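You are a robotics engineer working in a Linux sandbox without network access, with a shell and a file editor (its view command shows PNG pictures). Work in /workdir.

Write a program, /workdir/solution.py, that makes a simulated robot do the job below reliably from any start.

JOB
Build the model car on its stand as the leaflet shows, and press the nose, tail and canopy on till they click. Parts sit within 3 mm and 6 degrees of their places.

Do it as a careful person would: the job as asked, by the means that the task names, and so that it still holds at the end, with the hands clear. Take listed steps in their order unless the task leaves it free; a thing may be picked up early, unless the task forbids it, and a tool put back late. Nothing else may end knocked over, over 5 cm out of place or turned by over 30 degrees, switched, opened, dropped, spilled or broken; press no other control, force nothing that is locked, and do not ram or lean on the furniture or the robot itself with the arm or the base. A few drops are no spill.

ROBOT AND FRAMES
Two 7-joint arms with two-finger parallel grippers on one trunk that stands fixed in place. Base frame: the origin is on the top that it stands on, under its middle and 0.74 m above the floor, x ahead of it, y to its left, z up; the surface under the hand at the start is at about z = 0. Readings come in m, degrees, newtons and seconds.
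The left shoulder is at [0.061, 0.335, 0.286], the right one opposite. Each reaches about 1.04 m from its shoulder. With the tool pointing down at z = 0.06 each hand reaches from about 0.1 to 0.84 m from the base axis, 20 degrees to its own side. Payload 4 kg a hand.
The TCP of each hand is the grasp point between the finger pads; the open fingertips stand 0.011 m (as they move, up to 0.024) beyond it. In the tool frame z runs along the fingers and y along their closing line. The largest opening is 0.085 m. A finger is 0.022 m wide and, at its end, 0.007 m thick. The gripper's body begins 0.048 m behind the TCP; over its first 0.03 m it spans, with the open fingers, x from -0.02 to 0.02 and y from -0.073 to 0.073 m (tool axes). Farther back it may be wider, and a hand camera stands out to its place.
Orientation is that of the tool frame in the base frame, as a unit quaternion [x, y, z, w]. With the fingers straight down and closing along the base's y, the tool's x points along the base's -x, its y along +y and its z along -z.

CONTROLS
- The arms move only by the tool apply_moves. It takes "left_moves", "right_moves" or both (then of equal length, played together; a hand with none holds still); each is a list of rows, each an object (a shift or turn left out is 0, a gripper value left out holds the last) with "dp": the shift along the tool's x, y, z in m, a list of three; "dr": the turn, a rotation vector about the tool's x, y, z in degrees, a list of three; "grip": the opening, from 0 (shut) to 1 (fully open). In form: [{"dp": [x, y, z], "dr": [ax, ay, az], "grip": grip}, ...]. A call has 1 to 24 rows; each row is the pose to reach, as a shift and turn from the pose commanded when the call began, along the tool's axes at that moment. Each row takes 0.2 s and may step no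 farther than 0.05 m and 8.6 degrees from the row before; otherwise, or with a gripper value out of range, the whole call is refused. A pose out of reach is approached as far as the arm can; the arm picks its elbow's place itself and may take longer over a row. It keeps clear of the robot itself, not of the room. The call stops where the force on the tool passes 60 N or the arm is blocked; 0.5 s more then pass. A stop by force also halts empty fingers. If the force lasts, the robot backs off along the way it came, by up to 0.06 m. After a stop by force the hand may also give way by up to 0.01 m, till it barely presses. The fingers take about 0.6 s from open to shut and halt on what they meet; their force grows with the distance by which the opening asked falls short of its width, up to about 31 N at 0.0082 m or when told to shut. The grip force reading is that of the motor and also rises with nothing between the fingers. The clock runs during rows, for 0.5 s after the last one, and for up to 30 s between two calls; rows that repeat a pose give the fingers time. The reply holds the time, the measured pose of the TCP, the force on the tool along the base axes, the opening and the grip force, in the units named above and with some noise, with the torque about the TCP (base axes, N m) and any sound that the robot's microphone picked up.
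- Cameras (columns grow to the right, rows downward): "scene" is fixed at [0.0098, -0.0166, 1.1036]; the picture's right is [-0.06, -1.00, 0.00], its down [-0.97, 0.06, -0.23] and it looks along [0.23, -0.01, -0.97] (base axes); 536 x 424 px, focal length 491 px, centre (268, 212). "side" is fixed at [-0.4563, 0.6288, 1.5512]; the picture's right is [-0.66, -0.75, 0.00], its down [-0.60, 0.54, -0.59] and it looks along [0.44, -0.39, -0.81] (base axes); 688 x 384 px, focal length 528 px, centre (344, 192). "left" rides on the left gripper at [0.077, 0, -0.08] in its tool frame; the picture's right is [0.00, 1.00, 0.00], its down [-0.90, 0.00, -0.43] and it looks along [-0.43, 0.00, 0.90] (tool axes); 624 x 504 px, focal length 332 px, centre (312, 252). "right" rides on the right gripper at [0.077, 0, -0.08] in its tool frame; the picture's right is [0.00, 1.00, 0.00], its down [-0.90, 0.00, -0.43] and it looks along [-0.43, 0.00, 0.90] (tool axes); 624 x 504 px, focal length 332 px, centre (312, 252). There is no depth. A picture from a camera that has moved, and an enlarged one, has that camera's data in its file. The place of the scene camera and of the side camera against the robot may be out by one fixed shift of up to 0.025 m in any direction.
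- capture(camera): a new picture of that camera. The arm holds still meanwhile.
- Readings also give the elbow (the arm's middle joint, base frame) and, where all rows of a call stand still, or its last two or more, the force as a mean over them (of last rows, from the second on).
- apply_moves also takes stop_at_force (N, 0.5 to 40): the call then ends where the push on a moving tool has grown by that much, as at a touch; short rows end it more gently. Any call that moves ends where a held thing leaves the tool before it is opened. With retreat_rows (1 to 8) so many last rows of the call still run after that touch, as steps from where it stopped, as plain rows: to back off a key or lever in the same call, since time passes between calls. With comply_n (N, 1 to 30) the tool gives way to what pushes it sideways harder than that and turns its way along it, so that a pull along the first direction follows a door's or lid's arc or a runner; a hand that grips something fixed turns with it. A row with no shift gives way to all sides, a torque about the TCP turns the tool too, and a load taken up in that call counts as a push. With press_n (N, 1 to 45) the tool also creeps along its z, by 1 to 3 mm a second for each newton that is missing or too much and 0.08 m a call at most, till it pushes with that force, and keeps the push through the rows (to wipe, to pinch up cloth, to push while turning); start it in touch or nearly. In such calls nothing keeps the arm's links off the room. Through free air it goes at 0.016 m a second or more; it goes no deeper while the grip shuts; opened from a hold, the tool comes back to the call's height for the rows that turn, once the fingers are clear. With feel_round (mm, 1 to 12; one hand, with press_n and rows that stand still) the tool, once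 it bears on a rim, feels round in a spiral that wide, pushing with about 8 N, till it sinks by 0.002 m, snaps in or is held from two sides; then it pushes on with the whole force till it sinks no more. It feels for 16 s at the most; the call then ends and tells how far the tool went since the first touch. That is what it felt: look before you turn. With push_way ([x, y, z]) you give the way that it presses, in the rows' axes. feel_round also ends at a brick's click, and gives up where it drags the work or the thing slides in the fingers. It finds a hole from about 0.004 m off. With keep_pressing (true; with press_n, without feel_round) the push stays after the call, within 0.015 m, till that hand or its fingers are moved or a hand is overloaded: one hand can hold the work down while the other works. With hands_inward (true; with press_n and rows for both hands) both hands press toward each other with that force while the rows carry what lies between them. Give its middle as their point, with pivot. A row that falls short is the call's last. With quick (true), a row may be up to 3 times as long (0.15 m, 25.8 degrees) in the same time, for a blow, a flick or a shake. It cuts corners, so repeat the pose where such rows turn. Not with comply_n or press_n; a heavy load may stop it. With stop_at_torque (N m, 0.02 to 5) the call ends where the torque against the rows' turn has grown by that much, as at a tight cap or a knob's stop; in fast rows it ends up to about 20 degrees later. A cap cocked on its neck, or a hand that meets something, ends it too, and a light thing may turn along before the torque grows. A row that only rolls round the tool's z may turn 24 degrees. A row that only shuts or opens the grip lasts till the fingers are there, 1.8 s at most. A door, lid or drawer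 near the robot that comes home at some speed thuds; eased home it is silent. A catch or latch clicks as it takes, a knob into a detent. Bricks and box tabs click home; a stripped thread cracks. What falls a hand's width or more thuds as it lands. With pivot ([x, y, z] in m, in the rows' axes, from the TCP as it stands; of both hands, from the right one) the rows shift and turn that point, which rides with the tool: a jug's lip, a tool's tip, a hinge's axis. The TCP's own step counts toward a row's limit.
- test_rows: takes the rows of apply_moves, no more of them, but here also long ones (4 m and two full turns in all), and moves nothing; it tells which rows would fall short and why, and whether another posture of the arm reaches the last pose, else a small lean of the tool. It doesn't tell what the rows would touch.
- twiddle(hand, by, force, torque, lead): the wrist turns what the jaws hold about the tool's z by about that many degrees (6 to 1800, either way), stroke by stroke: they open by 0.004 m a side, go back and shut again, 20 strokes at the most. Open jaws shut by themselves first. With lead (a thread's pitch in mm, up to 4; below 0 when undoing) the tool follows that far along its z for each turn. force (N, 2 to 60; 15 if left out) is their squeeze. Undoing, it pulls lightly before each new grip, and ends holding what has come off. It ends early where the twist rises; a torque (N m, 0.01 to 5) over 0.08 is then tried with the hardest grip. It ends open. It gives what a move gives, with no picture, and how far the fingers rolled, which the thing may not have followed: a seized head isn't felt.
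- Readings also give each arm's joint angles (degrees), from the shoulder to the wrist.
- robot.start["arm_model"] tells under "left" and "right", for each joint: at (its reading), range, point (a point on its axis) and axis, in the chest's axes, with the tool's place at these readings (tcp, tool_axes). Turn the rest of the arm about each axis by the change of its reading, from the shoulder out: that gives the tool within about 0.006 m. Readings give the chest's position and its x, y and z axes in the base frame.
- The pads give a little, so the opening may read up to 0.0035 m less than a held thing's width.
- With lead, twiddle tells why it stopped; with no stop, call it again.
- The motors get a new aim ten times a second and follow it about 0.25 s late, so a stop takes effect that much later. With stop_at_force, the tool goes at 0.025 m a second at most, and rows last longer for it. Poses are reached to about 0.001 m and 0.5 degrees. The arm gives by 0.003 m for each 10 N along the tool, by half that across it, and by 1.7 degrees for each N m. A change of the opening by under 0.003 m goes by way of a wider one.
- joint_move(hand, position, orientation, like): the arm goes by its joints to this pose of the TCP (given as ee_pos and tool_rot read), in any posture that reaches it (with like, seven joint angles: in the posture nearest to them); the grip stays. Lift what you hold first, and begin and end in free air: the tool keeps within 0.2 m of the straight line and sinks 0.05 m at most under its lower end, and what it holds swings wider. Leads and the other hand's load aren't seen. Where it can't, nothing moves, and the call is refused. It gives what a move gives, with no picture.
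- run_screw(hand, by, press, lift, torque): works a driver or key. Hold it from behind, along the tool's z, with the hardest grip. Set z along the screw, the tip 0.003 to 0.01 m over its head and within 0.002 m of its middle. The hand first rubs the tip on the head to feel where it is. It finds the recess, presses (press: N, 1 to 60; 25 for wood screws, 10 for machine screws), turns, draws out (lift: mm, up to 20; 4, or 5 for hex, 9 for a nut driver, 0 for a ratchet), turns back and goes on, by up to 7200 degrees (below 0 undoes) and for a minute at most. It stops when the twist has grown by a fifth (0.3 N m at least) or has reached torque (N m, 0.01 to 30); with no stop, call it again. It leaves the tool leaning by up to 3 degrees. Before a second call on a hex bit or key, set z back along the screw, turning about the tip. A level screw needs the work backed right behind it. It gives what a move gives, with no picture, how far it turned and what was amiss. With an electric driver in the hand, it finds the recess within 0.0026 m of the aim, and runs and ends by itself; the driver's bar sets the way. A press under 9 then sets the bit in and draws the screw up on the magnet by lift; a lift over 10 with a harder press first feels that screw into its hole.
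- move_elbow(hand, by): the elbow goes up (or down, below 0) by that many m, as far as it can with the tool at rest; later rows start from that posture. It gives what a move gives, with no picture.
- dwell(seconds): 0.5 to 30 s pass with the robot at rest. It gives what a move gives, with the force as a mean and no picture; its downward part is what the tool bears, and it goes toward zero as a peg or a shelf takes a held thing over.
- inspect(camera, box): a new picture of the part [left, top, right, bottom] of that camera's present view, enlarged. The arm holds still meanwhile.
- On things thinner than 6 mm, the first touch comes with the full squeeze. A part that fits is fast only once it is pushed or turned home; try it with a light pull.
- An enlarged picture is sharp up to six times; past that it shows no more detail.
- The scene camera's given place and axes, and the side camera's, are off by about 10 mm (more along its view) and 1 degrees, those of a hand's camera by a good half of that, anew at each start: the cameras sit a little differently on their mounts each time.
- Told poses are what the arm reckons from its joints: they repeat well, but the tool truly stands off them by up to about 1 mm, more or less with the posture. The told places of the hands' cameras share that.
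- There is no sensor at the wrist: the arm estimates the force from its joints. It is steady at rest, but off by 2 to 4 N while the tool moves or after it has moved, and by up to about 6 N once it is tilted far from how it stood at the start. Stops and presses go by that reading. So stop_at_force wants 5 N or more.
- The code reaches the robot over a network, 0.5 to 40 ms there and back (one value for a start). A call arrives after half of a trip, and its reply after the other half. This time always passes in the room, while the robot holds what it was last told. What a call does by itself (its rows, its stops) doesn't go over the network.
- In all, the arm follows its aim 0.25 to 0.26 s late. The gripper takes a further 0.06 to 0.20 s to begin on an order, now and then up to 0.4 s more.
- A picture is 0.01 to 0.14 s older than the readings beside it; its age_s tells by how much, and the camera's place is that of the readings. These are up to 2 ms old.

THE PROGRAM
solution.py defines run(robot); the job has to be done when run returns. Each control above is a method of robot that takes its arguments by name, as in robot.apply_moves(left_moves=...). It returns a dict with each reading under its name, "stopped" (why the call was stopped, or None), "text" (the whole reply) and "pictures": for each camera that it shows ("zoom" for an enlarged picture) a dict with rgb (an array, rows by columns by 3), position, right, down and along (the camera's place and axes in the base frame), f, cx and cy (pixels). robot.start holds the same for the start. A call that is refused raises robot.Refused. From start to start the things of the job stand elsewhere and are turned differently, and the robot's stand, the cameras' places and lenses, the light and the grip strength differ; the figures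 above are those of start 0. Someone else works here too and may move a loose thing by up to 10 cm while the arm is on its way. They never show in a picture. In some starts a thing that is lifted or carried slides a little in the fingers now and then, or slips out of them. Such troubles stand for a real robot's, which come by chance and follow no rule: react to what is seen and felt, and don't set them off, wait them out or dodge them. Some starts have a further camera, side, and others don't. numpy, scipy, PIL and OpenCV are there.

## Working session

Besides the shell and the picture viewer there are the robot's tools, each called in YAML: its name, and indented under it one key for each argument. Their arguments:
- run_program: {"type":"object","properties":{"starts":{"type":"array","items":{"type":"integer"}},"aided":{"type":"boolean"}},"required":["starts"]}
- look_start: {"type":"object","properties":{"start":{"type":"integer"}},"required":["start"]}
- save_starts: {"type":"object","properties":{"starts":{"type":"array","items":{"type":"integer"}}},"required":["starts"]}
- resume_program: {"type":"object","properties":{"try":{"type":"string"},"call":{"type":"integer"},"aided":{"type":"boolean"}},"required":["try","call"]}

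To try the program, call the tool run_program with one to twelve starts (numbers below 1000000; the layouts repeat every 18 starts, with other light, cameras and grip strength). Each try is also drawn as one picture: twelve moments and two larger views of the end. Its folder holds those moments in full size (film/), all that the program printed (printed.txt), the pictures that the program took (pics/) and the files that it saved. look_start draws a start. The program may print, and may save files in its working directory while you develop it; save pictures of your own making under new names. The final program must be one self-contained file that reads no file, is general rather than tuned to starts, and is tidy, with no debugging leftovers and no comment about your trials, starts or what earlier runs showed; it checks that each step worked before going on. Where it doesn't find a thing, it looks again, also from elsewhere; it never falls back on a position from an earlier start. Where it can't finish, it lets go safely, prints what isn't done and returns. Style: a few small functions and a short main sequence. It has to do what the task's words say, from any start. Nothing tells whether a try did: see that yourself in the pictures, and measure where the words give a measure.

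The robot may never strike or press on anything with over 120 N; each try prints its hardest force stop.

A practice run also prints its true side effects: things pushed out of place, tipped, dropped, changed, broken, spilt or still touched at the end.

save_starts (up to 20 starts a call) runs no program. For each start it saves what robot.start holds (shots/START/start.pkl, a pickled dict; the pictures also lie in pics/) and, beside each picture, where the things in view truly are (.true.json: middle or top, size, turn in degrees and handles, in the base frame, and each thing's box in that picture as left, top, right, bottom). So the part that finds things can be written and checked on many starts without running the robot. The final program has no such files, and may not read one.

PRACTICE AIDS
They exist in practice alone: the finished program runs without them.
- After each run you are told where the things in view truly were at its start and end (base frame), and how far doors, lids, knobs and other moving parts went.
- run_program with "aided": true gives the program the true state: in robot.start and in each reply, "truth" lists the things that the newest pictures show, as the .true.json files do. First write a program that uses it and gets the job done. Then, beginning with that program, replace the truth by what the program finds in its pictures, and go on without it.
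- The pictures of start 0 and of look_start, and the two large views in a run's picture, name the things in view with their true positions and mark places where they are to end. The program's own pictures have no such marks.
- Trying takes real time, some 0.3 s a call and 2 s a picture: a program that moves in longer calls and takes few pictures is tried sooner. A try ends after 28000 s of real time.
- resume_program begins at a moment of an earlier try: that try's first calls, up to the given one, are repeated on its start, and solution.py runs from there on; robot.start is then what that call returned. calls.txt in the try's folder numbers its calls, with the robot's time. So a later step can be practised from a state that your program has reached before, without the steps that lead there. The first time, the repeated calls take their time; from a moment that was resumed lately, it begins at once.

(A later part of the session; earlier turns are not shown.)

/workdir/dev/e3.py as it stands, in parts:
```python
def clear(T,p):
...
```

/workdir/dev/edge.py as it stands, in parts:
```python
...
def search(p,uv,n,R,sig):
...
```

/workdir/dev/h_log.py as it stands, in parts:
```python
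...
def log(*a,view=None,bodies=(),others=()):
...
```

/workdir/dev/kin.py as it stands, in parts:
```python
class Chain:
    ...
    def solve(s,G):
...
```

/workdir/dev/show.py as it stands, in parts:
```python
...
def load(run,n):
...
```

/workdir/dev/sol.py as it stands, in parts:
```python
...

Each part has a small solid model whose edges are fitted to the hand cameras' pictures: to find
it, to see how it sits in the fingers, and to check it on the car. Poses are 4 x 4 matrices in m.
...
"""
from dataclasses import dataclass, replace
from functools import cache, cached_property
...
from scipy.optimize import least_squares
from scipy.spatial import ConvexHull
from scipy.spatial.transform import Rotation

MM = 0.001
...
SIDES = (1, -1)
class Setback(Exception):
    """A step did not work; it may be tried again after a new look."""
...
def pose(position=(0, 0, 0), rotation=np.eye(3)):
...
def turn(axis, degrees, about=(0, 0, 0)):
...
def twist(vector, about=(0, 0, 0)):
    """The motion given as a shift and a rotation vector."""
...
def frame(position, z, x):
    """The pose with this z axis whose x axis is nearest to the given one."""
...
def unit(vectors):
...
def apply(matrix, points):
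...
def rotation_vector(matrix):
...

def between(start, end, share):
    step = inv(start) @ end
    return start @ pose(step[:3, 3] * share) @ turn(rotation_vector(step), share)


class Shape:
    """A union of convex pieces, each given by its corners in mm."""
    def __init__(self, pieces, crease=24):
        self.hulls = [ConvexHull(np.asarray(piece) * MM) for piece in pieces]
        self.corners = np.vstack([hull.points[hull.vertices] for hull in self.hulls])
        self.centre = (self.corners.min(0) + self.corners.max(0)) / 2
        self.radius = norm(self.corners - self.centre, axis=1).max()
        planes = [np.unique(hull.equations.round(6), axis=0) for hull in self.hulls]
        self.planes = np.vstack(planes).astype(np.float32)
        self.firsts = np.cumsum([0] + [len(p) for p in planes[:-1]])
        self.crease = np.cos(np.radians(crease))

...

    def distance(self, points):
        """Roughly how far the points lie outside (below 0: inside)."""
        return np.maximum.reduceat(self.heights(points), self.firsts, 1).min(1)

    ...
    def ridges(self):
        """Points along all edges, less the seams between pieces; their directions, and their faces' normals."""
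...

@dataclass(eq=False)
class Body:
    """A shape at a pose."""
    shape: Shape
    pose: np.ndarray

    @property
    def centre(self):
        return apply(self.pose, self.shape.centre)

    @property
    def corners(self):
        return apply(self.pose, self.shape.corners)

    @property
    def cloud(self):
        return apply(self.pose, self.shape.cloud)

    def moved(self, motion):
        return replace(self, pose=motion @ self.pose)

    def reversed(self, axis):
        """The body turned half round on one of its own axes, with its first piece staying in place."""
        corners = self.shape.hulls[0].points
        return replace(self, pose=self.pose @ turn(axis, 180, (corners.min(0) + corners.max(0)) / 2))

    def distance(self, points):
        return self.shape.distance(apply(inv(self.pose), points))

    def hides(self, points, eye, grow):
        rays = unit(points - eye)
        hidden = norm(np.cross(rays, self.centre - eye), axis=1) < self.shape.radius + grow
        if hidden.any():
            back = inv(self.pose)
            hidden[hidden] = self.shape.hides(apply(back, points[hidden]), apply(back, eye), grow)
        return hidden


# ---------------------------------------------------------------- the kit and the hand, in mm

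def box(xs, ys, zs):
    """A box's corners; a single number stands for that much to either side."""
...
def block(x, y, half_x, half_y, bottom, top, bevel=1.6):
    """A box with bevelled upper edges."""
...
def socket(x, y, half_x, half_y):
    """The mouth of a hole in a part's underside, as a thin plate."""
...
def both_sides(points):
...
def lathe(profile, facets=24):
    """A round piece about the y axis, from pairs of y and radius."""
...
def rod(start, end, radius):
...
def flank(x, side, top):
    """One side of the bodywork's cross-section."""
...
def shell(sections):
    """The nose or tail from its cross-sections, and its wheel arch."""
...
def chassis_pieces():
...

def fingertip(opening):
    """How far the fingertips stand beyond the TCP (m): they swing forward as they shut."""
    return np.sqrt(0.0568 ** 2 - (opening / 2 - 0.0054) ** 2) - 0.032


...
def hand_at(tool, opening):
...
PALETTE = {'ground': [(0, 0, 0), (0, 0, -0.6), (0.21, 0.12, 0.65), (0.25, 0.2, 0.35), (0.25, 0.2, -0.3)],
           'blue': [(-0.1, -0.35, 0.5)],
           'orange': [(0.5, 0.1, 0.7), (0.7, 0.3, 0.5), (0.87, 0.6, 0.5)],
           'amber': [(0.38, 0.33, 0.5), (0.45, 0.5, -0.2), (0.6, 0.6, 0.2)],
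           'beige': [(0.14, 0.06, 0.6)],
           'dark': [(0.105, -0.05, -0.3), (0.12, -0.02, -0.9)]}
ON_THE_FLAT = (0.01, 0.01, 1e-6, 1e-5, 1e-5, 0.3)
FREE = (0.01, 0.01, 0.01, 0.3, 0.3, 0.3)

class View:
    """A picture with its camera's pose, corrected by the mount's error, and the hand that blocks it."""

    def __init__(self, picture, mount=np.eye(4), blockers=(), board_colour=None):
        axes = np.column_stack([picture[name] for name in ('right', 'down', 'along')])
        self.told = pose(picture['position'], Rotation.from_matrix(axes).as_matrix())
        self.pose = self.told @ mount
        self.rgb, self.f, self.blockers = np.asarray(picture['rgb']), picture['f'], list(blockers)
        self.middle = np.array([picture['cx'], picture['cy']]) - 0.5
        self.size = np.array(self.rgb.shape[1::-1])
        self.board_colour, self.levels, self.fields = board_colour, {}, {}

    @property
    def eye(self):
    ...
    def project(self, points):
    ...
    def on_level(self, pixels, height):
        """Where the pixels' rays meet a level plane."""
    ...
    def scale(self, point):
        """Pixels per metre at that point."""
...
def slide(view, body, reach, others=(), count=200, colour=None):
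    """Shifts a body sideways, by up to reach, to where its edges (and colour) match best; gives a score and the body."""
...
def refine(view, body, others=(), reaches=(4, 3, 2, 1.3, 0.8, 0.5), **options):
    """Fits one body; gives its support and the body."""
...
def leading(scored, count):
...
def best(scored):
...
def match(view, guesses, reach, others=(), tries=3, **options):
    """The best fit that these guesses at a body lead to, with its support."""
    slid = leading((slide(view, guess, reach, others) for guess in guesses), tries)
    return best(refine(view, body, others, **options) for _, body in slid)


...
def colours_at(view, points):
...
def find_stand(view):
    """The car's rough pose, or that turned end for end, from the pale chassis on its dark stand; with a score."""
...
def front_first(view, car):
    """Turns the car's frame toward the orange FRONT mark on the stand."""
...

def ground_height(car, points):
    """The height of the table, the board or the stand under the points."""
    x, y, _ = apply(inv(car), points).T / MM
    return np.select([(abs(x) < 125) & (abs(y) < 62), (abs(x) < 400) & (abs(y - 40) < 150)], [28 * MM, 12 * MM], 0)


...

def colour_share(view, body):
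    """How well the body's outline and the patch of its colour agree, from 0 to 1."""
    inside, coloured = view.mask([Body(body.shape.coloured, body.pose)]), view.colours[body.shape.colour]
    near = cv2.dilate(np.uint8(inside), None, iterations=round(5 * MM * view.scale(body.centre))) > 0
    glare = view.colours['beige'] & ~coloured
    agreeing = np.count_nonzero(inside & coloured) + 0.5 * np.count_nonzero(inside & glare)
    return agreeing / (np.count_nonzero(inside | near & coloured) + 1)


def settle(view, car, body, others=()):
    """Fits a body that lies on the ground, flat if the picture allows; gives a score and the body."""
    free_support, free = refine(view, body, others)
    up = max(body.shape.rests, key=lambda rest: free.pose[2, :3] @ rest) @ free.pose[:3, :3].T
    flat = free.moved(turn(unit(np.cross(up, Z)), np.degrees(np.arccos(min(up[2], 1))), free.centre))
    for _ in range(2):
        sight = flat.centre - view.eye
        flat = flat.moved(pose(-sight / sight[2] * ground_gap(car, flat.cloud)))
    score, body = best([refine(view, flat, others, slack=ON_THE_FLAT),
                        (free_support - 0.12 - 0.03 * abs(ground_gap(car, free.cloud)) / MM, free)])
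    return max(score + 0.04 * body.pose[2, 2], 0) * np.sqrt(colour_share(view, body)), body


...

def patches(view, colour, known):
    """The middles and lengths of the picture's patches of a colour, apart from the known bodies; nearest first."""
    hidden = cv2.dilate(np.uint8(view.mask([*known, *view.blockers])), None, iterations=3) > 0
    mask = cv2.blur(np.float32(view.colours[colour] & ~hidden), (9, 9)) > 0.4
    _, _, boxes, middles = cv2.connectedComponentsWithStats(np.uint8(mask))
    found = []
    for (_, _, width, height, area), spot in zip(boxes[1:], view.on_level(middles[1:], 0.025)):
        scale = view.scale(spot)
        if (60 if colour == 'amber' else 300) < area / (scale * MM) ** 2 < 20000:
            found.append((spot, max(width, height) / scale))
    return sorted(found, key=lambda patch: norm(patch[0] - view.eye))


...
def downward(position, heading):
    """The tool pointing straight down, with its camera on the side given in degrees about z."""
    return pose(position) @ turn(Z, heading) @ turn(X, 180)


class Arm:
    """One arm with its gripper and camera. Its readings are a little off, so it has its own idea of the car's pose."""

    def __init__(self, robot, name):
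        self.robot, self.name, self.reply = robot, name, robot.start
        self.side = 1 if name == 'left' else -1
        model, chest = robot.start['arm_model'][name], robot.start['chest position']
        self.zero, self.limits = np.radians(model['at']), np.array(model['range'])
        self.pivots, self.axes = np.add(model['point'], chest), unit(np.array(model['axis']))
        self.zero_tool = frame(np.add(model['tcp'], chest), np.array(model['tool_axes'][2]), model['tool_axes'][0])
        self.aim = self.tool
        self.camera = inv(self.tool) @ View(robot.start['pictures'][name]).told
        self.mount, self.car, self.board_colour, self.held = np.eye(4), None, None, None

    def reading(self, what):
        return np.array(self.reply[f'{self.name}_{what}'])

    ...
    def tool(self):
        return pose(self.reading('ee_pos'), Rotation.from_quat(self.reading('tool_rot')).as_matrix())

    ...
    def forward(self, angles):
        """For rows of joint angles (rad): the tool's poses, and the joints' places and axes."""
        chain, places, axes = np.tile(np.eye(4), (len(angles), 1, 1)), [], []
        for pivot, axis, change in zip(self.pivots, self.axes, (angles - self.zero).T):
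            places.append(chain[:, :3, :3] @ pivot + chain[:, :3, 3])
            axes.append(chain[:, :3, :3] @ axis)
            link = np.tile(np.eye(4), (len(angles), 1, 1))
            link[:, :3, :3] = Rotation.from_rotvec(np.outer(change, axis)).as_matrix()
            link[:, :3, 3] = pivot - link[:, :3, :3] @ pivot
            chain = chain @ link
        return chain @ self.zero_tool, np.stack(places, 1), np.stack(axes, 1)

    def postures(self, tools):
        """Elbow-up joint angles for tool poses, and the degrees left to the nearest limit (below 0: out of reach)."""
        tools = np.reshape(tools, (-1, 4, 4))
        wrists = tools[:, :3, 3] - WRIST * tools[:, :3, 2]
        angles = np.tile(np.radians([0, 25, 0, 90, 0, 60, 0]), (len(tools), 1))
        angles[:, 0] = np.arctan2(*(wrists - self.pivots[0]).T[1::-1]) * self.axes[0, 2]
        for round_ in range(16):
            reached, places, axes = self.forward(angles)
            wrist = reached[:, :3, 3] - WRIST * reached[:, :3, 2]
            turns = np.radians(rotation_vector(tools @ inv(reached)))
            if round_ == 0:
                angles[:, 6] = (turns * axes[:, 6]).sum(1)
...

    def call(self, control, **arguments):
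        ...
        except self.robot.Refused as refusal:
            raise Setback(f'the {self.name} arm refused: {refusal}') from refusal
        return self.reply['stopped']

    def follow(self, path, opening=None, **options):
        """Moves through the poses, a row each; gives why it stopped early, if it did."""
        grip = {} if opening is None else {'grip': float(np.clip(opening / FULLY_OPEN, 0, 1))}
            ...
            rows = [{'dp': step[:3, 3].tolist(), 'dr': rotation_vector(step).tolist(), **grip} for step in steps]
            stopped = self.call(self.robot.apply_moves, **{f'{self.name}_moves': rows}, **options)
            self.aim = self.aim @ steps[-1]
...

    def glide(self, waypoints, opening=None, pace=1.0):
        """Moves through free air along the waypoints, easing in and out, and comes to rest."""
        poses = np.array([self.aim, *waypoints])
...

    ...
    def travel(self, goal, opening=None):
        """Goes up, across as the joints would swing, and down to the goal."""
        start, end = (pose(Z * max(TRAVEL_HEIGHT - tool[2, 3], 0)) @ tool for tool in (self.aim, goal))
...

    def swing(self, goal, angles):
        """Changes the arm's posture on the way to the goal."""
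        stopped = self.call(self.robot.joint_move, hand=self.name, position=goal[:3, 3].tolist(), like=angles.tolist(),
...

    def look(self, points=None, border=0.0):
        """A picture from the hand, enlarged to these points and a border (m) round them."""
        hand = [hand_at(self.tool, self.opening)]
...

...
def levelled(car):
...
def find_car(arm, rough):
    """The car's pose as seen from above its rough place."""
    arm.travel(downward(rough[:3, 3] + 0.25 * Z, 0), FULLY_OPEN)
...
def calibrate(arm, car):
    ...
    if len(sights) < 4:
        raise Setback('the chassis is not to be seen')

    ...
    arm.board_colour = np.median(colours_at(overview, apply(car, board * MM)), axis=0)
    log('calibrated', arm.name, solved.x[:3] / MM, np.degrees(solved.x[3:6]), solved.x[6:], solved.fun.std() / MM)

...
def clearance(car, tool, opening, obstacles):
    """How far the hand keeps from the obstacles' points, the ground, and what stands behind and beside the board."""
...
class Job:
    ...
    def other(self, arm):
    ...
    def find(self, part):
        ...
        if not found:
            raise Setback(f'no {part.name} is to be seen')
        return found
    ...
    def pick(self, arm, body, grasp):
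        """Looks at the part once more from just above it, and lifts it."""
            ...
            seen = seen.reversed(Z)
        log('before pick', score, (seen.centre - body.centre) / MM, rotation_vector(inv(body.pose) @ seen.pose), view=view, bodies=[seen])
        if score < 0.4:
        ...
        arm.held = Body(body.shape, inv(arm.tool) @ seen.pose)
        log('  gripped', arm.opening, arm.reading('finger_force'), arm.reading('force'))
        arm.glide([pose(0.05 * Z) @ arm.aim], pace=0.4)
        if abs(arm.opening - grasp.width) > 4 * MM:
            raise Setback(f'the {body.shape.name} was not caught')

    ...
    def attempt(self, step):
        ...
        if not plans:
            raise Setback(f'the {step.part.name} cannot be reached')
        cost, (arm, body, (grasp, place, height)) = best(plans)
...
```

```bash
cd /workdir && grep -n "chassis\| car " runs/008_start4/log.txt | head -14 | cut -c1-100; cat > /tmp/c.py <<'EOF'
import sys; sys.path.insert(0,'/workdir/dev')
from show import *
import re
ns=[m.group(1) for l in open('/workdir/runs/008_start4/log.txt') if (m:=re.search(r'\[(\d+)\] chassis',l))][5:]
S=[]
for n in ns:
    v,b,_=load('008_start4',n); S.append((v.told,inv(v.pose)@b[0].pose)); print(n,b[0].pose[:3,3]/MM,rotation_vector(b[0].pose@turn(Z,90)),v.f)
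car=levelled(b[0].pose)
for skip in [None,0,1,2,3,4]:
    sights=[s for k,s in enumerate(S) if k!=skip]
    def misses(values,sights=sights):
        mount, placed = twist(values[:6]), pose((*values[6:8], 0)) @ car @ turn(Z, values[8])
        return np.ravel([apply(told @ mount @ seen - placed, box(0.05, 0.03, (0.04, 0.06))) for told, seen in sights])
    for kw in (dict(),dict(loss='soft_l1', f_scale=0.2 * MM)):
        s=least_squares(misses,np.zeros(9),**kw); print(skip,s.x[:3]/MM,np.degrees(s.x[3:6]),round(s.fun.std()/MM,3),s.nfev,s.status,(misses(s.x,S).reshape(5,-1).std(1)/MM))
EOF
OMP_NUM_THREADS=1 python3 /tmp/c.py
```

```text
1:    8 [001] car 0.707
2:   12 [002] chassis 0.775
3:   14 [003] chassis 0.756
4:   16 [004] chassis 0.727
5:   20 [005] chassis 0.734
6:   23 [006] chassis 0.73
19:   64 [018] car 0.65
20:   67 [019] chassis 0.741
21:   69 [020] chassis 0.7
22:   72 [021] chassis 0.665
23:   75 [022] chassis 0.509
24:   79 [023] chassis 0.483
46:  123 [038] car 0.329 [-0.148 -0.669 -0.685] [0.   0.   0.12]
54:  128 [039] car 0.336 [-0.239  1.139 -0.338] [0.    0.    0.063]
019 [ 294.913 -203.554  -14.972] [ 0.274 -0.245  1.136] 448.0
020 [ 297.539 -203.3    -16.682] [ 0.363 -0.105  1.074] 445.7
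021 [ 304.293 -206.358  -15.827] [ 0.447 -0.029  1.087] 392.9
022 [ 293.927 -188.857  -16.862] [-1.446 -0.486  1.004] 387.0
023 [ 304.304 -185.73   -18.747] [-2.132 -1.03   1.069] 388.5
None [ -7.996  -5.646 -19.095] [-1.285 -0.124  1.501] 0.814 4 1 [0.676 0.535 0.548 0.716 0.857]
None [ -8.183  -3.164 -18.466] [-0.646 -0.068  1.276] 0.922 24 1 [0.402 0.202 0.244 1.228 1.272]
0 [ -6.383  -5.976 -19.4  ] [-1.375 -0.504  1.729] 0.784 5 1 [0.99  0.584 0.545 0.334 0.864]
0 [ -6.698  -5.441 -19.137] [-1.278 -0.419  1.361] 0.822 26 1 [0.848 0.45  0.49  0.653 0.997]
1 [ -8.131  -5.669 -19.242] [-1.368 -0.104  2.045] 0.84 5 1 [0.745 1.06  0.798 0.672 0.708]
1 [ -8.299  -5.866 -19.238] [-1.446 -0.03   1.663] 0.864 26 1 [0.702 0.823 0.747 0.842 0.798]
2 [ -8.353  -6.441 -19.341] [-1.492 -0.033  1.544] 0.838 4 1 [0.705 0.661 0.674 0.664 0.721]
2 [ -8.157  -6.442 -19.24 ] [-1.541 -0.064  1.357] 0.869 35 1 [0.676 0.573 0.66  0.873 0.848]
3 [ -8.939  -4.459 -18.757] [-1.051  0.136  1.301] 0.764 4 1 [0.49  0.449 0.488 1.227 1.082]
3 [ -8.532  -2.033 -18.125] [-0.356  0.023  1.253] 0.858 30 1 [0.255 0.128 0.15  1.521 1.496]
4 [ -7.979  -4.878 -18.834] [-0.893 -0.233  1.227] 0.521 4 1 [0.556 0.296 0.441 0.641 0.958]
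4 [ -8.623  -2.889 -18.513] [-0.344 -0.07   1.275] 0.591 32 1 [0.378 0.17  0.392 0.999 1.081]
```

```bash
cd /workdir && cat > /tmp/c.py <<'EOF'
import sys; sys.path.insert(0,'/workdir/dev')
from show import *
for n in (21,22,23):
    v,b,_=load('008_start4',n); body=b[0]
    for k in range(4):
        s,body=refine(v,body,count=1000); print(n,round(s,2),body.pose[:3,3]/MM,rotation_vector(body.pose@turn(Z,90)))
EOF
OMP_NUM_THREADS=1 python3 /tmp/c.py;  python3 dev/show.py 008_start4 2 1 22 23
```

```text
21 0.66 [ 304.292 -206.36   -15.832] [ 0.446 -0.032  1.089]
21 0.67 [ 304.294 -206.359  -15.83 ] [ 0.446 -0.032  1.089]
21 0.67 [ 304.294 -206.359  -15.83 ] [ 0.447 -0.032  1.089]
21 0.66 [ 304.293 -206.36   -15.832] [ 0.446 -0.033  1.089]
22 0.74 [ 293.53  -189.705  -15.115] [-0.121 -0.068  1.135]
22 0.74 [ 293.53  -189.707  -15.112] [-0.122 -0.068  1.135]
22 0.74 [ 293.53  -189.707  -15.112] [-0.122 -0.068  1.135]
22 0.74 [ 293.53  -189.707  -15.112] [-0.122 -0.068  1.135]
23 0.7 [ 303.359 -183.814  -16.144] [-0.221 -0.051  1.111]
23 0.7 [ 303.355 -183.816  -16.137] [-0.222 -0.047  1.111]
23 0.7 [ 303.355 -183.816  -16.138] [-0.222 -0.047  1.111]
23 0.7 [ 303.355 -183.816  -16.138] [-0.222 -0.047  1.111]
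```

View /workdir/v/a.png

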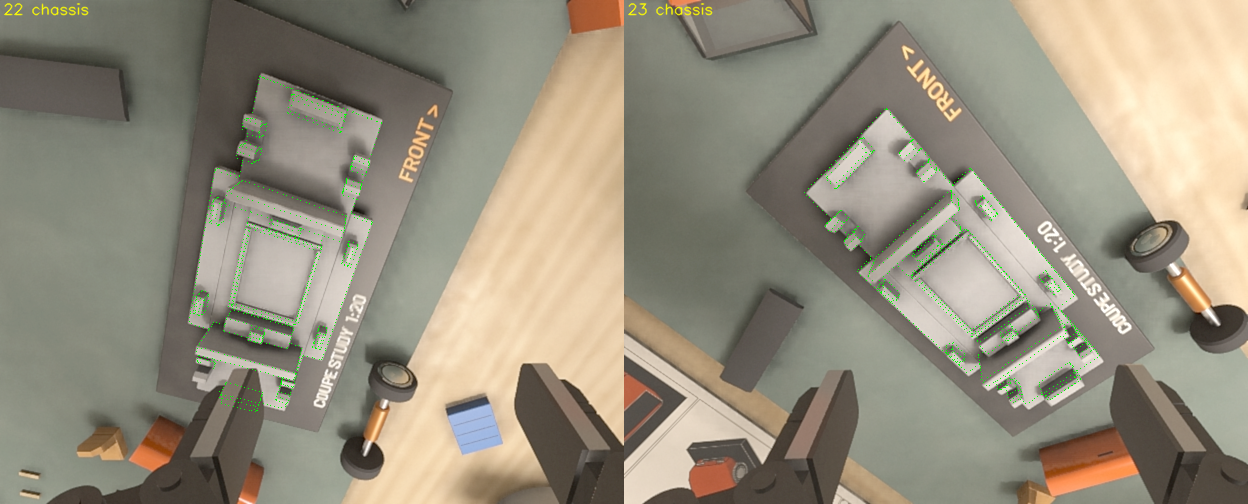

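```bash
cd /workdir && cp -r src src_old && cp dev/sol.py dev/sol_old.py && python3 - <<'EOF'
import re
def sub(f,a,b,n=1):
    s=open(f).read(); assert a in s,(f,a); open(f,'w').write(s.replace(a,b) if n==0 else s.replace(a,b,n))
f='src/1_geometry.py'
sub(f,"from scipy.spatial import ConvexHull\n","from scipy.spatial import ConvexHull, KDTree\n")
sub(f,"""        self.centre = (self.corners.min(0) + self.corners.max(0)) / 2
""","""        self.centre, self.half = (self.corners.min(0) + self.corners.max(0)) / 2, np.ptp(self.corners, axis=0) / 2
""")
sub(f,'''    def distance(self, points):
        return self.shape.distance(apply(inv(self.pose), points))
''','''    def clearance(self, points, most=0.01):
        """How far the nearest of the points lies outside, up to that much."""
        local = self.pose[:3, :3].T @ points.T - (self.pose[:3, 3] @ self.pose[:3, :3])[:, None]
        near = (abs(local - self.shape.centre[:, None]) < self.shape.half[:, None] + most).all(0)
        return self.shape.distance(local[:, near].T).min(initial=most)
''')
sub(f,'''def between(start''','''def angle_between(first, second):
    return norm(rotation_vector(inv(first) @ second), axis=-1)


def between(start''')
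f='src/2_models.py'
s=open(f).read()
a=s.index("@dataclass(eq=False)\nclass Grasp"); b=s.index("def fingertip")
s=s[:a]+'''@dataclass(eq=False)
class Grasp:
    """The tool's pose in a part's frame, the width between the fingers, and how awkward it is."""
    tool: np.ndarray
    width: float
    cost: float = 0


class Part(Shape):
    """A kind of loose part, upright and facing along x. All its pieces have the colour, or only the first so many.

    A hold is (point between the pads, closing line, width, how far the fingertips may pass that point).
    The twins are the turns after which the part looks the same.
    """

    def __init__(self, name, colour, pieces, holds, crease=24, reversible=False, coloured=None):
        super().__init__(pieces, crease)
        self.coloured = Shape(pieces[:coloured])
        self.name, self.colour, self.holds, self.reversible = name, colour, holds, reversible
        self.twins = [np.eye(4)] + [turn(Z, 180)] * reversible

    @cached_property
    def grasps(self):
        """The holds, come at from all round their closing lines; firm ones from above and near the middle cost least."""
        grasps = []
        for hold, tilt, short in product(self.holds, range(-180, 180, 15), (0, 1.5, 3, 5, 7, 9)):
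            point, closing, width, reach = np.multiply(hold[0], MM), unit(np.array(hold[1])), hold[2] * MM, hold[3]
            along = apply(turn(closing, tilt), frame((0, 0, 0), closing, 0.001 * X - Z)[:3, 0])
            tool = frame(point + along * ((reach - short) * MM - fingertip(width)), along, np.cross(closing, along))
            x, y, z = apply(inv(tool), self.cloud).T
            on_pads = y[(abs(x) < 11 * MM) & (z < fingertip(width) - 0.9 * MM) & (z > fingertip(width) - 37 * MM)]
            touching = min(np.count_nonzero(side * on_pads > width / 2 - 0.8 * MM) for side in SIDES)
            if touching >= 5 and hand_at(tool, width + 3 * MM).clearance(self.cloud) > 0.5 * MM:
                cost = 2 * (hold is not self.holds[0]) + abs(tilt) / 10 + 0.6 * short + 20 / touching
                grasps += [Grasp(tool @ turn(Z, roll), width, cost) for roll in (0, 180)]
        return grasps


BOARD = Shape([box(400, (-110, 190), (0, 12))])
STAND = Shape([box(125, 62, (12, 28))])
CHASSIS = Shape(chassis_pieces())
WHEELS = Part('wheel set', 'amber',
              [lathe([(-16, 5), (-15, 6), (15, 6), (16, 5)], 16), lathe([(-34, 3), (34, 3)], 16)]
              + [lathe([(34 * s, 16), (35.5 * s, 17.5), (44 * s, 17.5), (45.5 * s, 16)], 32) for s in SIDES],
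              [((0, 0, 0), turn(Y, roll)[:3, 0], 12, 5) for roll in (0, 30, -30)], crease=50, reversible=True, coloured=1)
WHEELS.rests, WHEELS.twins = [Z], [twin @ turn(Y, roll) for twin in WHEELS.twins for roll in (0, 30, -30)]
BATTERY = Part('battery block', 'blue', [np.vstack([block(0, 0, 24, 18, 0.6, 10, 0.5), box(23.4, 17.4, (0,))])],
               [((x, 0, 5), Y, 36, 2) for x in (0, 17, -17)] + [((0, 0, 5), X, 48, 2)], reversible=True)
FLOOR = Part('cabin floor', 'beige',
             [np.vstack([box(43, 27, (1.3, 8)), box(41.7, 25.7, (0,))]), block(32, 0, 3, 12, 8, 15.3)]
             + [block(-12, 11.5 * s, 6, 4, 8, 14.3) for s in SIDES]
             + [socket(36, 0, 3.25, 8.25), socket(-36, 0, 3.25, 4.25)],
             [((x, 0, 5), Y, 54, 3.5) for x in (0, 30, -30)])
SEAT = Part('seat', 'amber',
            [block(0, 0, 14, 9, 0, 9.5, 1.5), socket(0, 0, 6.25, 4.25),
             both_sides([(-13.9, 9, 8.5), (-5.8, 9, 8.5), (-18, 9, 24), (-11.5, 9, 24), (-19, 5, 30), (-14, 5, 30)])],
            [((-13, 0, 19), (0.95, 0, 0.3), 7, 6), ((-5, 0, 10), Y, 18, 7), ((8, 0, 5), Y, 18, 3)])
DASHBOARD = Part('dashboard', 'dark',
                 [block(0, 0, 7, 24, 0, 15, 2), socket(0, 0, 3.25, 12.25), box((-10.5, -7), (6, 17.2), (12.3, 13.7)),
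                  lathe([(-0.7, 6.6), (0, 7), (0.7, 6.6)], 12)[:, [1, 0, 2]] + (-10.8, 11.6, 13)],
                 [((-2, 0, 8), Y, 48, 5), ((0, -10, 8), X, 14, 5), ((0, -19, 6), X, 14, 3)])
PANEL = Part('side panel', 'orange',
             [[point for x in (-49.5, 49.5) for point in flank(x, 8, 35) + [(x, -8, 0), (x, -8, 35)]],
              box(6, (7, 8.3), (23.4, 25.6))] + [socket(30 * s, -0.5, 6.25, 2.75) for s in SIDES],
             [((x, 0, z), Y, 16, 5) for x, z in ((0, 27), (12, 27), (-12, 27), (36, 10), (-36, 10))]
             + [((36 * s, -1, 17.5), Z, 35, 5) for s in SIDES], crease=50)
PANEL.rests = [Z, -Z, Y, -Y]
NOSE = Part('nose', 'orange', shell([(0, 46, 35), (22, 46, 33.7), (40, 45, 29.6), (52, 41.5, 24), (58, 35, 17.2)]),
            [((29, 0, 26.1), (58, 0, -17.8), 60.7, 7)] + [((29, y, 10), X, 58, 3) for y in (0, 22, -22)]
            + [((12, y, 17.5), Z, 35, 6) for y in (28, -28)], crease=50)
TAIL = Part('tail', 'orange',
            [piece * (-1, 1, 1) for piece in shell([(0, 46, 35), (40, 46, 35), (54, 43, 34), (58, 38, 31)])]
            + [block(-43, 22 * s, 5, 2, 34.8, 41.4, 1.2) for s in SIDES],
            [((-29, y, z), X, 58, 5) for y, z in ((0, 27), (24, 10), (-24, 10))]
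            + [((-20, y, 17.5), Z, 35, 10) for y in (37, -37)], crease=50)
CANOPY = Part('canopy', 'orange',
              [block(-9, 0, 23, 24.5, 27.4, 30, 2.5), np.vstack([box(49.4, 29.4, (1.4, 9.5)), box(47.9, 27.9, (0,))])]
              + [rod((x, 28.4 * s, 9.4), (top, 23.5 * s, 27.5), 1.2)
                 for x, top in ((48.5, 13), (-48.5, -31)) for s in SIDES],
              [((x, 0, 7), Y, 58.8, 2.5) for x in (-3, 34, -34)] + [((-9, 22 * s, 15), Z, 30, 10) for s in SIDES],
              crease=50, coloured=1)
WING = Part('rear wing', 'dark',
            [np.vstack([box(12, 42, (13.5, 16.5)), box(9, 42, (18,))])]
            + [box(8.5, (17.2 * s, 26.8 * s), (0, 13.5)) for s in SIDES]
            + [socket(0, 22 * s, 5.25, 2.25) for s in SIDES],
            [((0, 0, 15), X, 24, 6), ((0, 0, 4), Y, 53.6, 5)] + [((0, 22 * s, 5), X, 17, 5) for s in SIDES],
            crease=50, reversible=True)


@dataclass(eq=False)
class Step:
    """A part's place in the car's frame, the height over it from which it is guided, and a point to press it at."""
    part: Part
    position: tuple
    guided: int
    top: tuple
    yaw: float = 0
    clicks: bool = False

    @property
    def place(self):
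        return pose(np.multiply(self.position, MM)) @ turn(Z, self.yaw)


LEAFLET = [Step(WHEELS, (72, 0, 46.5), 8, (0, 0, 6)), Step(WHEELS, (-72, 0, 46.5), 8, (0, 0, 6)),
           Step(BATTERY, (0, 0, 40), 3, (0, 0, 10)),
           Step(FLOOR, (0, 0, 50), 4, (10, 0, 8)),
           Step(SEAT, (-12, 11.5, 58), 4, (8, 0, 9.5)), Step(SEAT, (-12, -11.5, 58), 4, (8, 0, 9.5)),
           Step(DASHBOARD, (32, 0, 58), 5, (0, -8, 15)),
           Step(PANEL, (0, 38, 40), 7, (0, 0, 35)), Step(PANEL, (0, -38, 40), 7, (0, 0, 35), yaw=180),
           Step(NOSE, (50, 0, 40), 10, (33, 0, 33), clicks=True), Step(TAIL, (-50, 0, 40), 10, (-35, 0, 35), clicks=True),
           Step(CANOPY, (0, 0, 67.4), 5, (-3, 0, 30), clicks=True),
           Step(WING, (-93, 0, 75), 4, (0, 0, 18))]
WRIST_AND_CAMERA = Shape([box((-53, 45), 45, (-310, -84)), box((40, 98), 16, (-125, -80)), box((40, 80), 45, (-162, -140))])


@cache
def assembly(count):
    """The stand and the chassis with so many of the leaflet's parts on them."""
    mounted = [apply(step.place, hull.points) / MM for step in LEAFLET[:count] for hull in step.part.hulls]
    return Shape([STAND.corners / MM, *chassis_pieces(), *mounted], crease=40)


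'''+s[b:]
open(f,'w').write(s)
f='src/3_vision.py'
sub(f,'''    return best(refine(view, body, others, **options) for _, body in slid)
''','''    score, body = best(refine(view, body, others, **options) for _, body in slid)
    return best([(score, body), refine(view, body, others, **options)])
''') if "for _, body in slid)\n" in open(f).read() else sub(f,'''    return best(refine(view, body, others, **options) for _, body in slid)''','''    score, body = best(refine(view, body, others, **options) for _, body in slid)
    return best([(score, body), refine(view, body, others, **options)])
''')
sub(f,'''    """A picture with its camera's pose, corrected by the mount's error, and the hand that blocks it."""

    def __init__(self, picture, mount=np.eye(4), blockers=(), board_colour=None):
''','''    """A picture with its camera's pose, corrected by the arm's and the mount's errors, and the hand that blocks it."""

    def __init__(self, picture, offset=np.eye(4), mount=np.eye(4), blockers=(), board_colour=None):
''')
sub(f,"self.pose = self.told @ mount","self.pose = offset @ self.told @ mount")
f='src/4_search.py'
s=open(f).read()
a=s.index("def ground_height"); b=s.index("def colour_share")
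s=s[:a]+'''class Bench:
    """The board, the car with so many of the leaflet's steps done, and the loose parts, all as last seen."""

    def __init__(self, car):
        self.board, self.car, self.done, self.loose = car, car, 0, []

    @property
    def built(self):
        return Body(assembly(self.done), self.car)

    def wanted(self):
        """The kinds of part that are still to be mounted, each with how many of it have not been found."""
        parts, found = [step.part for step in LEAFLET[self.done:]], [body.shape for body in self.loose]
        return {part: parts.count(part) - found.count(part) for part in parts}

    def ground(self, points):
        """The height of the table, the board or the stand under the points."""
        under = [(abs(apply(inv(place), points) - shape.centre) < shape.half)[:, :2].all(1)
                 for shape, place in ((STAND, self.car), (BOARD, self.board))]
        return np.select(under, [28 * MM, 12 * MM], 0)

    def gap(self, points):
        return (points[:, 2] - self.ground(points)).min()

    def raised_by_car(self, point, radius):
        """How high over the stand the car would bear a thing that lay on it there."""
        cloud = self.built.cloud
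        return cloud[norm((cloud - point)[:, :2], axis=1) < radius, 2].max(initial=28 * MM) - 28 * MM


def resting(part, up, yaw):
    return Body(part, turn(Z, yaw) @ frame((0, 0, 0), up, np.roll(up, 1) * (1, 1, 0.9)).T)


def lying_guesses(view, bench, part, up, spot, leans):
    """The ways for a part to lie this side up, flat or over an edge, with its coloured middle seen toward the spot."""
    around = lathe([(0, 1)])[:, [0, 2, 1]]
    uphill = bench.ground(spot + part.radius * around) @ around
    raised = bench.raised_by_car(spot, part.radius / 3)
    yaws = range(0, 180 if part.reversible and abs(up[2]) > 0.99 else 360, 6 if part.radius > 0.04 else 10)
    for yaw, lean in product(yaws, leans if norm(uphill) > MM else [0]):
        body = resting(part, up, yaw).moved(turn(unit(np.cross(uphill, Z)), lean))
        middle = apply(body.pose, part.coloured.centre)
        height = spot[2] - bench.gap(body.corners + spot - middle) + 0.8 * raised
        yield body.moved(pose(view.on_level(view.project(spot), height) - middle))


'''+s[b:]
a=s.index("def settle"); b=s.index("def patches")
s=s[:a]+'''def settle(view, bench, body):
    """Fits a body that lies on the ground or on the car, flat if the picture allows; gives a score and the body."""
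    free_support, free = refine(view, body, bench.loose)
    up = max(body.shape.rests, key=lambda rest: free.pose[2, :3] @ rest) @ free.pose[:3, :3].T
    flat = free.moved(turn(unit(np.cross(up, Z)), np.degrees(np.arccos(min(up[2], 1))), free.centre))
    for _ in range(2):
        sight = flat.centre - view.eye
        flat = flat.moved(pose(-sight / sight[2] * bench.gap(flat.cloud)))
    gap, on_car = bench.gap(free.cloud), bench.ground(free.centre[None])[0] > 0.02
    doubt = 0.12 + 0.03 * abs(gap - np.clip(gap, 0, 0.07 * on_car)) / MM
    score, body = best([refine(view, flat, bench.loose, slack=ON_THE_FLAT), (free_support - doubt, free)])
    return max(score + 0.04 * body.pose[2, 2], 0) * np.sqrt(colour_share(view, body)), body


def identify(view, bench, parts, spot, reach, anyhow=False):
    """Which of the parts lies near the spot, on one of its sides or else anyhow; gives a score and the body."""
    likely, all_ways = [], Rotation.create_group('I').apply(unit(np.array([0.2, 0.1, 1])))
    for part, up in ((part, up) for part in parts for up in [*part.rests, *all_ways[:60 * anyhow]]):
        guesses = lying_guesses(view, bench, part, up, spot, [0] if anyhow else [0, 10, 20])
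        slid = leading((slide(view, guess, reach, count=120, colour=part.colour) for guess in guesses), 8)
        likely += leading(((score * colour_share(view, body), body) for score, body in slid), 3)
    _, body = best(settle(view, bench, body) for _, body in leading(likely, 40 if anyhow else 8))
    return best(settle(view, bench, twin) for twin in (body, *map(body.reversed, (X, Y, Z))))


'''+s[b:]
open(f,'w').write(s)
EOF
cat > src/5_arm.py <<'EOF'
# ---------------------------------------------------------------- the arms

TRAVEL_HEIGHT = 0.16
CAR_HEIGHT = 0.105
WRIST = 0.31
FULLY_OPEN = 0.085
BACK_OFF = pose(-0.07 * Z)


def downward(position, heading):
    """The tool pointing straight down, with its camera on the side given in degrees about z."""
    return pose(position) @ turn(Z, heading) @ turn(X, 180)


def raised(tools, height):
    tools = np.array(tools)
    tools[..., 2, 3] = np.maximum(tools[..., 2, 3], height)
    return tools


class Linkage:
    """An arm's joints, to tell which poses it can take."""

    def __init__(self, model, chest):
        self.zero, self.limits = np.radians(model['at']), np.add(model['range'], np.outer((0, 0, 0, 0, 5, 5, 10), SIDES))
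        self.pivots, self.axes = np.add(model['point'], chest), unit(np.array(model['axis']))
        self.zero_tool = frame(np.add(model['tcp'], chest), np.array(model['tool_axes'][2]), model['tool_axes'][0])

    def forward(self, angles):
        """For rows of joint angles (rad): the tool's poses, and the joints' places and axes."""
        chain, places, axes = np.tile(np.eye(4), (len(angles), 1, 1)), [], []
        for pivot, axis, change in zip(self.pivots, self.axes, (angles - self.zero).T):
            places.append(chain[:, :3, :3] @ pivot + chain[:, :3, 3])
            axes.append(chain[:, :3, :3] @ axis)
            link = np.tile(np.eye(4), (len(angles), 1, 1))
            link[:, :3, :3] = Rotation.from_rotvec(np.outer(change, axis)).as_matrix()
            link[:, :3, 3] = pivot - link[:, :3, :3] @ pivot
            chain = chain @ link
        return chain @ self.zero_tool, np.stack(places, 1), np.stack(axes, 1)

    def postures(self, tools):
        """Elbow-up joint angles for tool poses, and the degrees left to the nearest limit (below 0: out of reach)."""
        tools = np.reshape(tools, (-1, 4, 4))
        wrists = tools[:, :3, 3] - WRIST * tools[:, :3, 2]
        angles = np.tile(np.radians([0, 25, 0, 90, 0, 60, 0]), (len(tools), 1))
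        angles[:, 0] = np.arctan2(*(wrists - self.pivots[0]).T[1::-1]) * self.axes[0, 2]
        for round_ in range(16):
            reached, places, axes = self.forward(angles)
            wrist = reached[:, :3, 3] - WRIST * reached[:, :3, 2]
            turns = np.radians(rotation_vector(tools @ inv(reached)))
            if round_ == 0:
                angles[:, 6] = (turns * axes[:, 6]).sum(1)
                continue
            error = np.hstack([wrists - wrist, 0.3 * turns])
            effect = np.concatenate([np.cross(axes, wrist[:, None] - places), 0.3 * axes], 2)
            effect[:, 2] = 0
            step = (effect @ np.linalg.solve(effect.swapaxes(1, 2) @ effect + 1e-4 * np.eye(6), error[..., None]))[..., 0]
            angles += step / np.maximum(1, 2 * np.abs(step).max(1, keepdims=True))
        angles = (np.degrees(angles) + 180) % 360 - 180
        spare = np.minimum(angles - self.limits[:, 0], self.limits[:, 1] - angles).min(1)
        return angles, np.where(norm(error, axis=1) < 0.002, spare, -90)


class Arm:
    """One arm with its gripper and camera.

    Its offset brings its readings into line with the other arm's, and its mount corrects the camera's told pose.
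    What it holds is a body in the tool's frame. Its troubles are the goals at which something went wrong.
    """

    def __init__(self, robot, name, sounds):
        self.robot, self.name, self.reply, self.sounds = robot, name, robot.start, sounds
        self.side = 1 if name == 'left' else -1
        self.linkage = Linkage(robot.start['arm_model'][name], robot.start['chest position'])
        self.offset, self.mount, self.board_colour = np.eye(4), np.eye(4), None
        self.held, self.held_width, self.troubles = None, 0, []
        self.aim = self.goal = self.tool
        self.camera = inv(self.tool) @ View(robot.start['pictures'][name]).told

    def reading(self, what):
        return np.array(self.reply[f'{self.name}_{what}'])

    @property
    def tool(self):
        return self.offset @ pose(self.reading('ee_pos'), Rotation.from_quat(self.reading('tool_rot')).as_matrix())

    @property
    def opening(self):
        return float(self.reading('width'))

    def strain(self, tools):
        """How awkward it is to take each pose, and to back off and rise from it; endless where that can't be done."""
        tools = np.reshape(tools, (-1, 4, 4))
        costs, fair = np.full(len(tools), np.inf), tools[:, 2, 2] < -0.3
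        if fair.any():
            low = np.array([tools[fair], tools[fair] @ BACK_OFF])
            spare = self.linkage.postures([low, raised(low, TRAVEL_HEIGHT + 0.02)])[1].reshape(4, -1).min(0)
            costs[fair] = np.where(spare > 2, 30 / spare, np.inf)
        for trouble in self.troubles:
            costs += (norm((tools - trouble)[:, :2, 3], axis=1) < 0.08) * (1 + 5 * (angle_between(trouble, tools) < 20))
        return costs + 6 * (1 + tools[:, 2, 2]) + 40 * np.maximum(-self.side * tools[:, 1, 3] - 0.1, 0)

    def call(self, control, **arguments):
        """Runs one of the robot's controls and notes what was heard; gives the reply."""
        try:
            reply = control(**arguments)
        except self.robot.Refused as refusal:
            raise Setback(f'the {self.name} arm refused: {refusal}') from refusal
        self.sounds += [line for line in reply['text'].splitlines() if line.startswith('heard')]
        return reply

    def follow(self, path, opening=None, **options):
        """Moves through the poses, a row each; gives why it stopped early, if it did."""
        grip = {} if opening is None else {'grip': float(np.clip(opening / FULLY_OPEN, 0, 1))}
        for first in range(0, len(path), 24):
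            steps = inv(self.aim) @ np.array(path[first:first + 24])
            rows = [{'dp': step[:3, 3].tolist(), 'dr': rotation_vector(step).tolist(), **grip} for step in steps]
            self.reply = self.call(self.robot.apply_moves, **{f'{self.name}_moves': rows}, **options)
            if stopped := self.arrive(self.aim @ steps[-1]):
                return stopped
        return None

    def arrive(self, aim):
        """Takes note of where a move ended and whether the part is still held; gives why it fell short, if it did."""
        stopped = self.reply['stopped'] or ('out of reach' if 'out of reach' in self.reply['text'] else None)
        self.aim = self.tool if stopped else aim
        if stopped: log('  stopped', self.name, stopped[:150], self.reading('force'), self.tool[:3, 3])
        if self.held and ('left the tool' in (stopped or '') or self.opening < min(self.held_width - 4 * MM, 4 * MM)):
            name, self.held = self.held.shape.name, None
            raise Setback(f'the {name} slipped out of the fingers')
        return stopped

    def glide(self, waypoints, opening=None, pace=1.0):
        """Moves through free air along the waypoints, easing in and out, and comes to rest."""
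        poses = np.array([self.aim, *waypoints])
        steps = inv(poses[:-1]) @ poses[1:]
        rows = np.maximum(norm(steps[:, :3, 3], axis=1) / 0.045, norm(rotation_vector(steps), axis=1) / 8) / pace
        marks = np.concatenate([[0], np.cumsum(rows + 1e-6)])
        speeds = np.array([0.4] + [1] * int(marks[-1] + 0.95) + [0.5, 0.15, 0])
        places = np.interp(np.cumsum(speeds) / speeds.sum() * marks[-1], marks, np.arange(len(marks)))
        legs = np.minimum(places.astype(int), len(steps) - 1)
        stopped = self.follow([between(poses[k], poses[k + 1], at - k) for k, at in zip(legs, places)], opening)
        if stopped or norm((self.tool - self.aim)[:3, 3]) > 5 * MM or angle_between(self.tool, self.aim) > 3:
            log('  short', self.name, (self.tool - self.aim)[:3, 3] / MM, self.reading('joint angles'), self.reading('force'), self.reply['text'][:250].replace('\n', ' | '))
            raise Setback(stopped or f'the {self.name} arm fell short')
        self.aim = between(self.aim, self.tool, 0.4)

    def creep(self, goal, force, speed=0.01):
        """Moves slowly to the goal, or till it meets that force; gives how far from the goal it ended."""
        rows = max(norm((goal - self.aim)[:3, 3]) / (0.2 * speed), angle_between(goal, self.aim) / 3)
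        self.follow([between(self.aim, goal, share) for share in np.linspace(0, 1, int(rows) + 2)[1:]], stop_at_force=force)
        return norm((goal - self.tool)[:3, 3])

    def travel(self, goal, opening=None):
        """Goes up, across as the joints would swing, and down to the goal."""
        self.goal = goal
        hanging = norm(self.held.corners, axis=1).max() if self.held else 0
        start, end = raised([self.aim, goal], max(TRAVEL_HEIGHT, CAR_HEIGHT + hanging))
        first, last = self.linkage.postures([start, end])[0]
        if np.abs(first - self.reading('joint angles')).max() > 100:
            log('  swing', first, self.reading('joint angles'))
            self.glide([start])
            self.swing(end, last)
            return self.glide([goal], opening)
        across = self.linkage.forward(np.radians(np.linspace(first, last, 12)))[0]
        across[:, 2, 3] = np.linspace(start[2, 3], end[2, 3], 12)
        across[:, 0, 3] = np.minimum(across[:, 0, 3], max(start[0, 3], end[0, 3], 0.35))
        return self.glide([start, *across[1:-1], end, goal], opening)

    def swing(self, goal, angles):
        """Changes the arm's posture on the way to the goal."""
        told = inv(self.offset) @ goal
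        self.reply = self.call(self.robot.joint_move, hand=self.name, position=told[:3, 3].tolist(), like=angles.tolist(),
                               orientation=Rotation.from_matrix(told[:3, :3]).as_quat().tolist())
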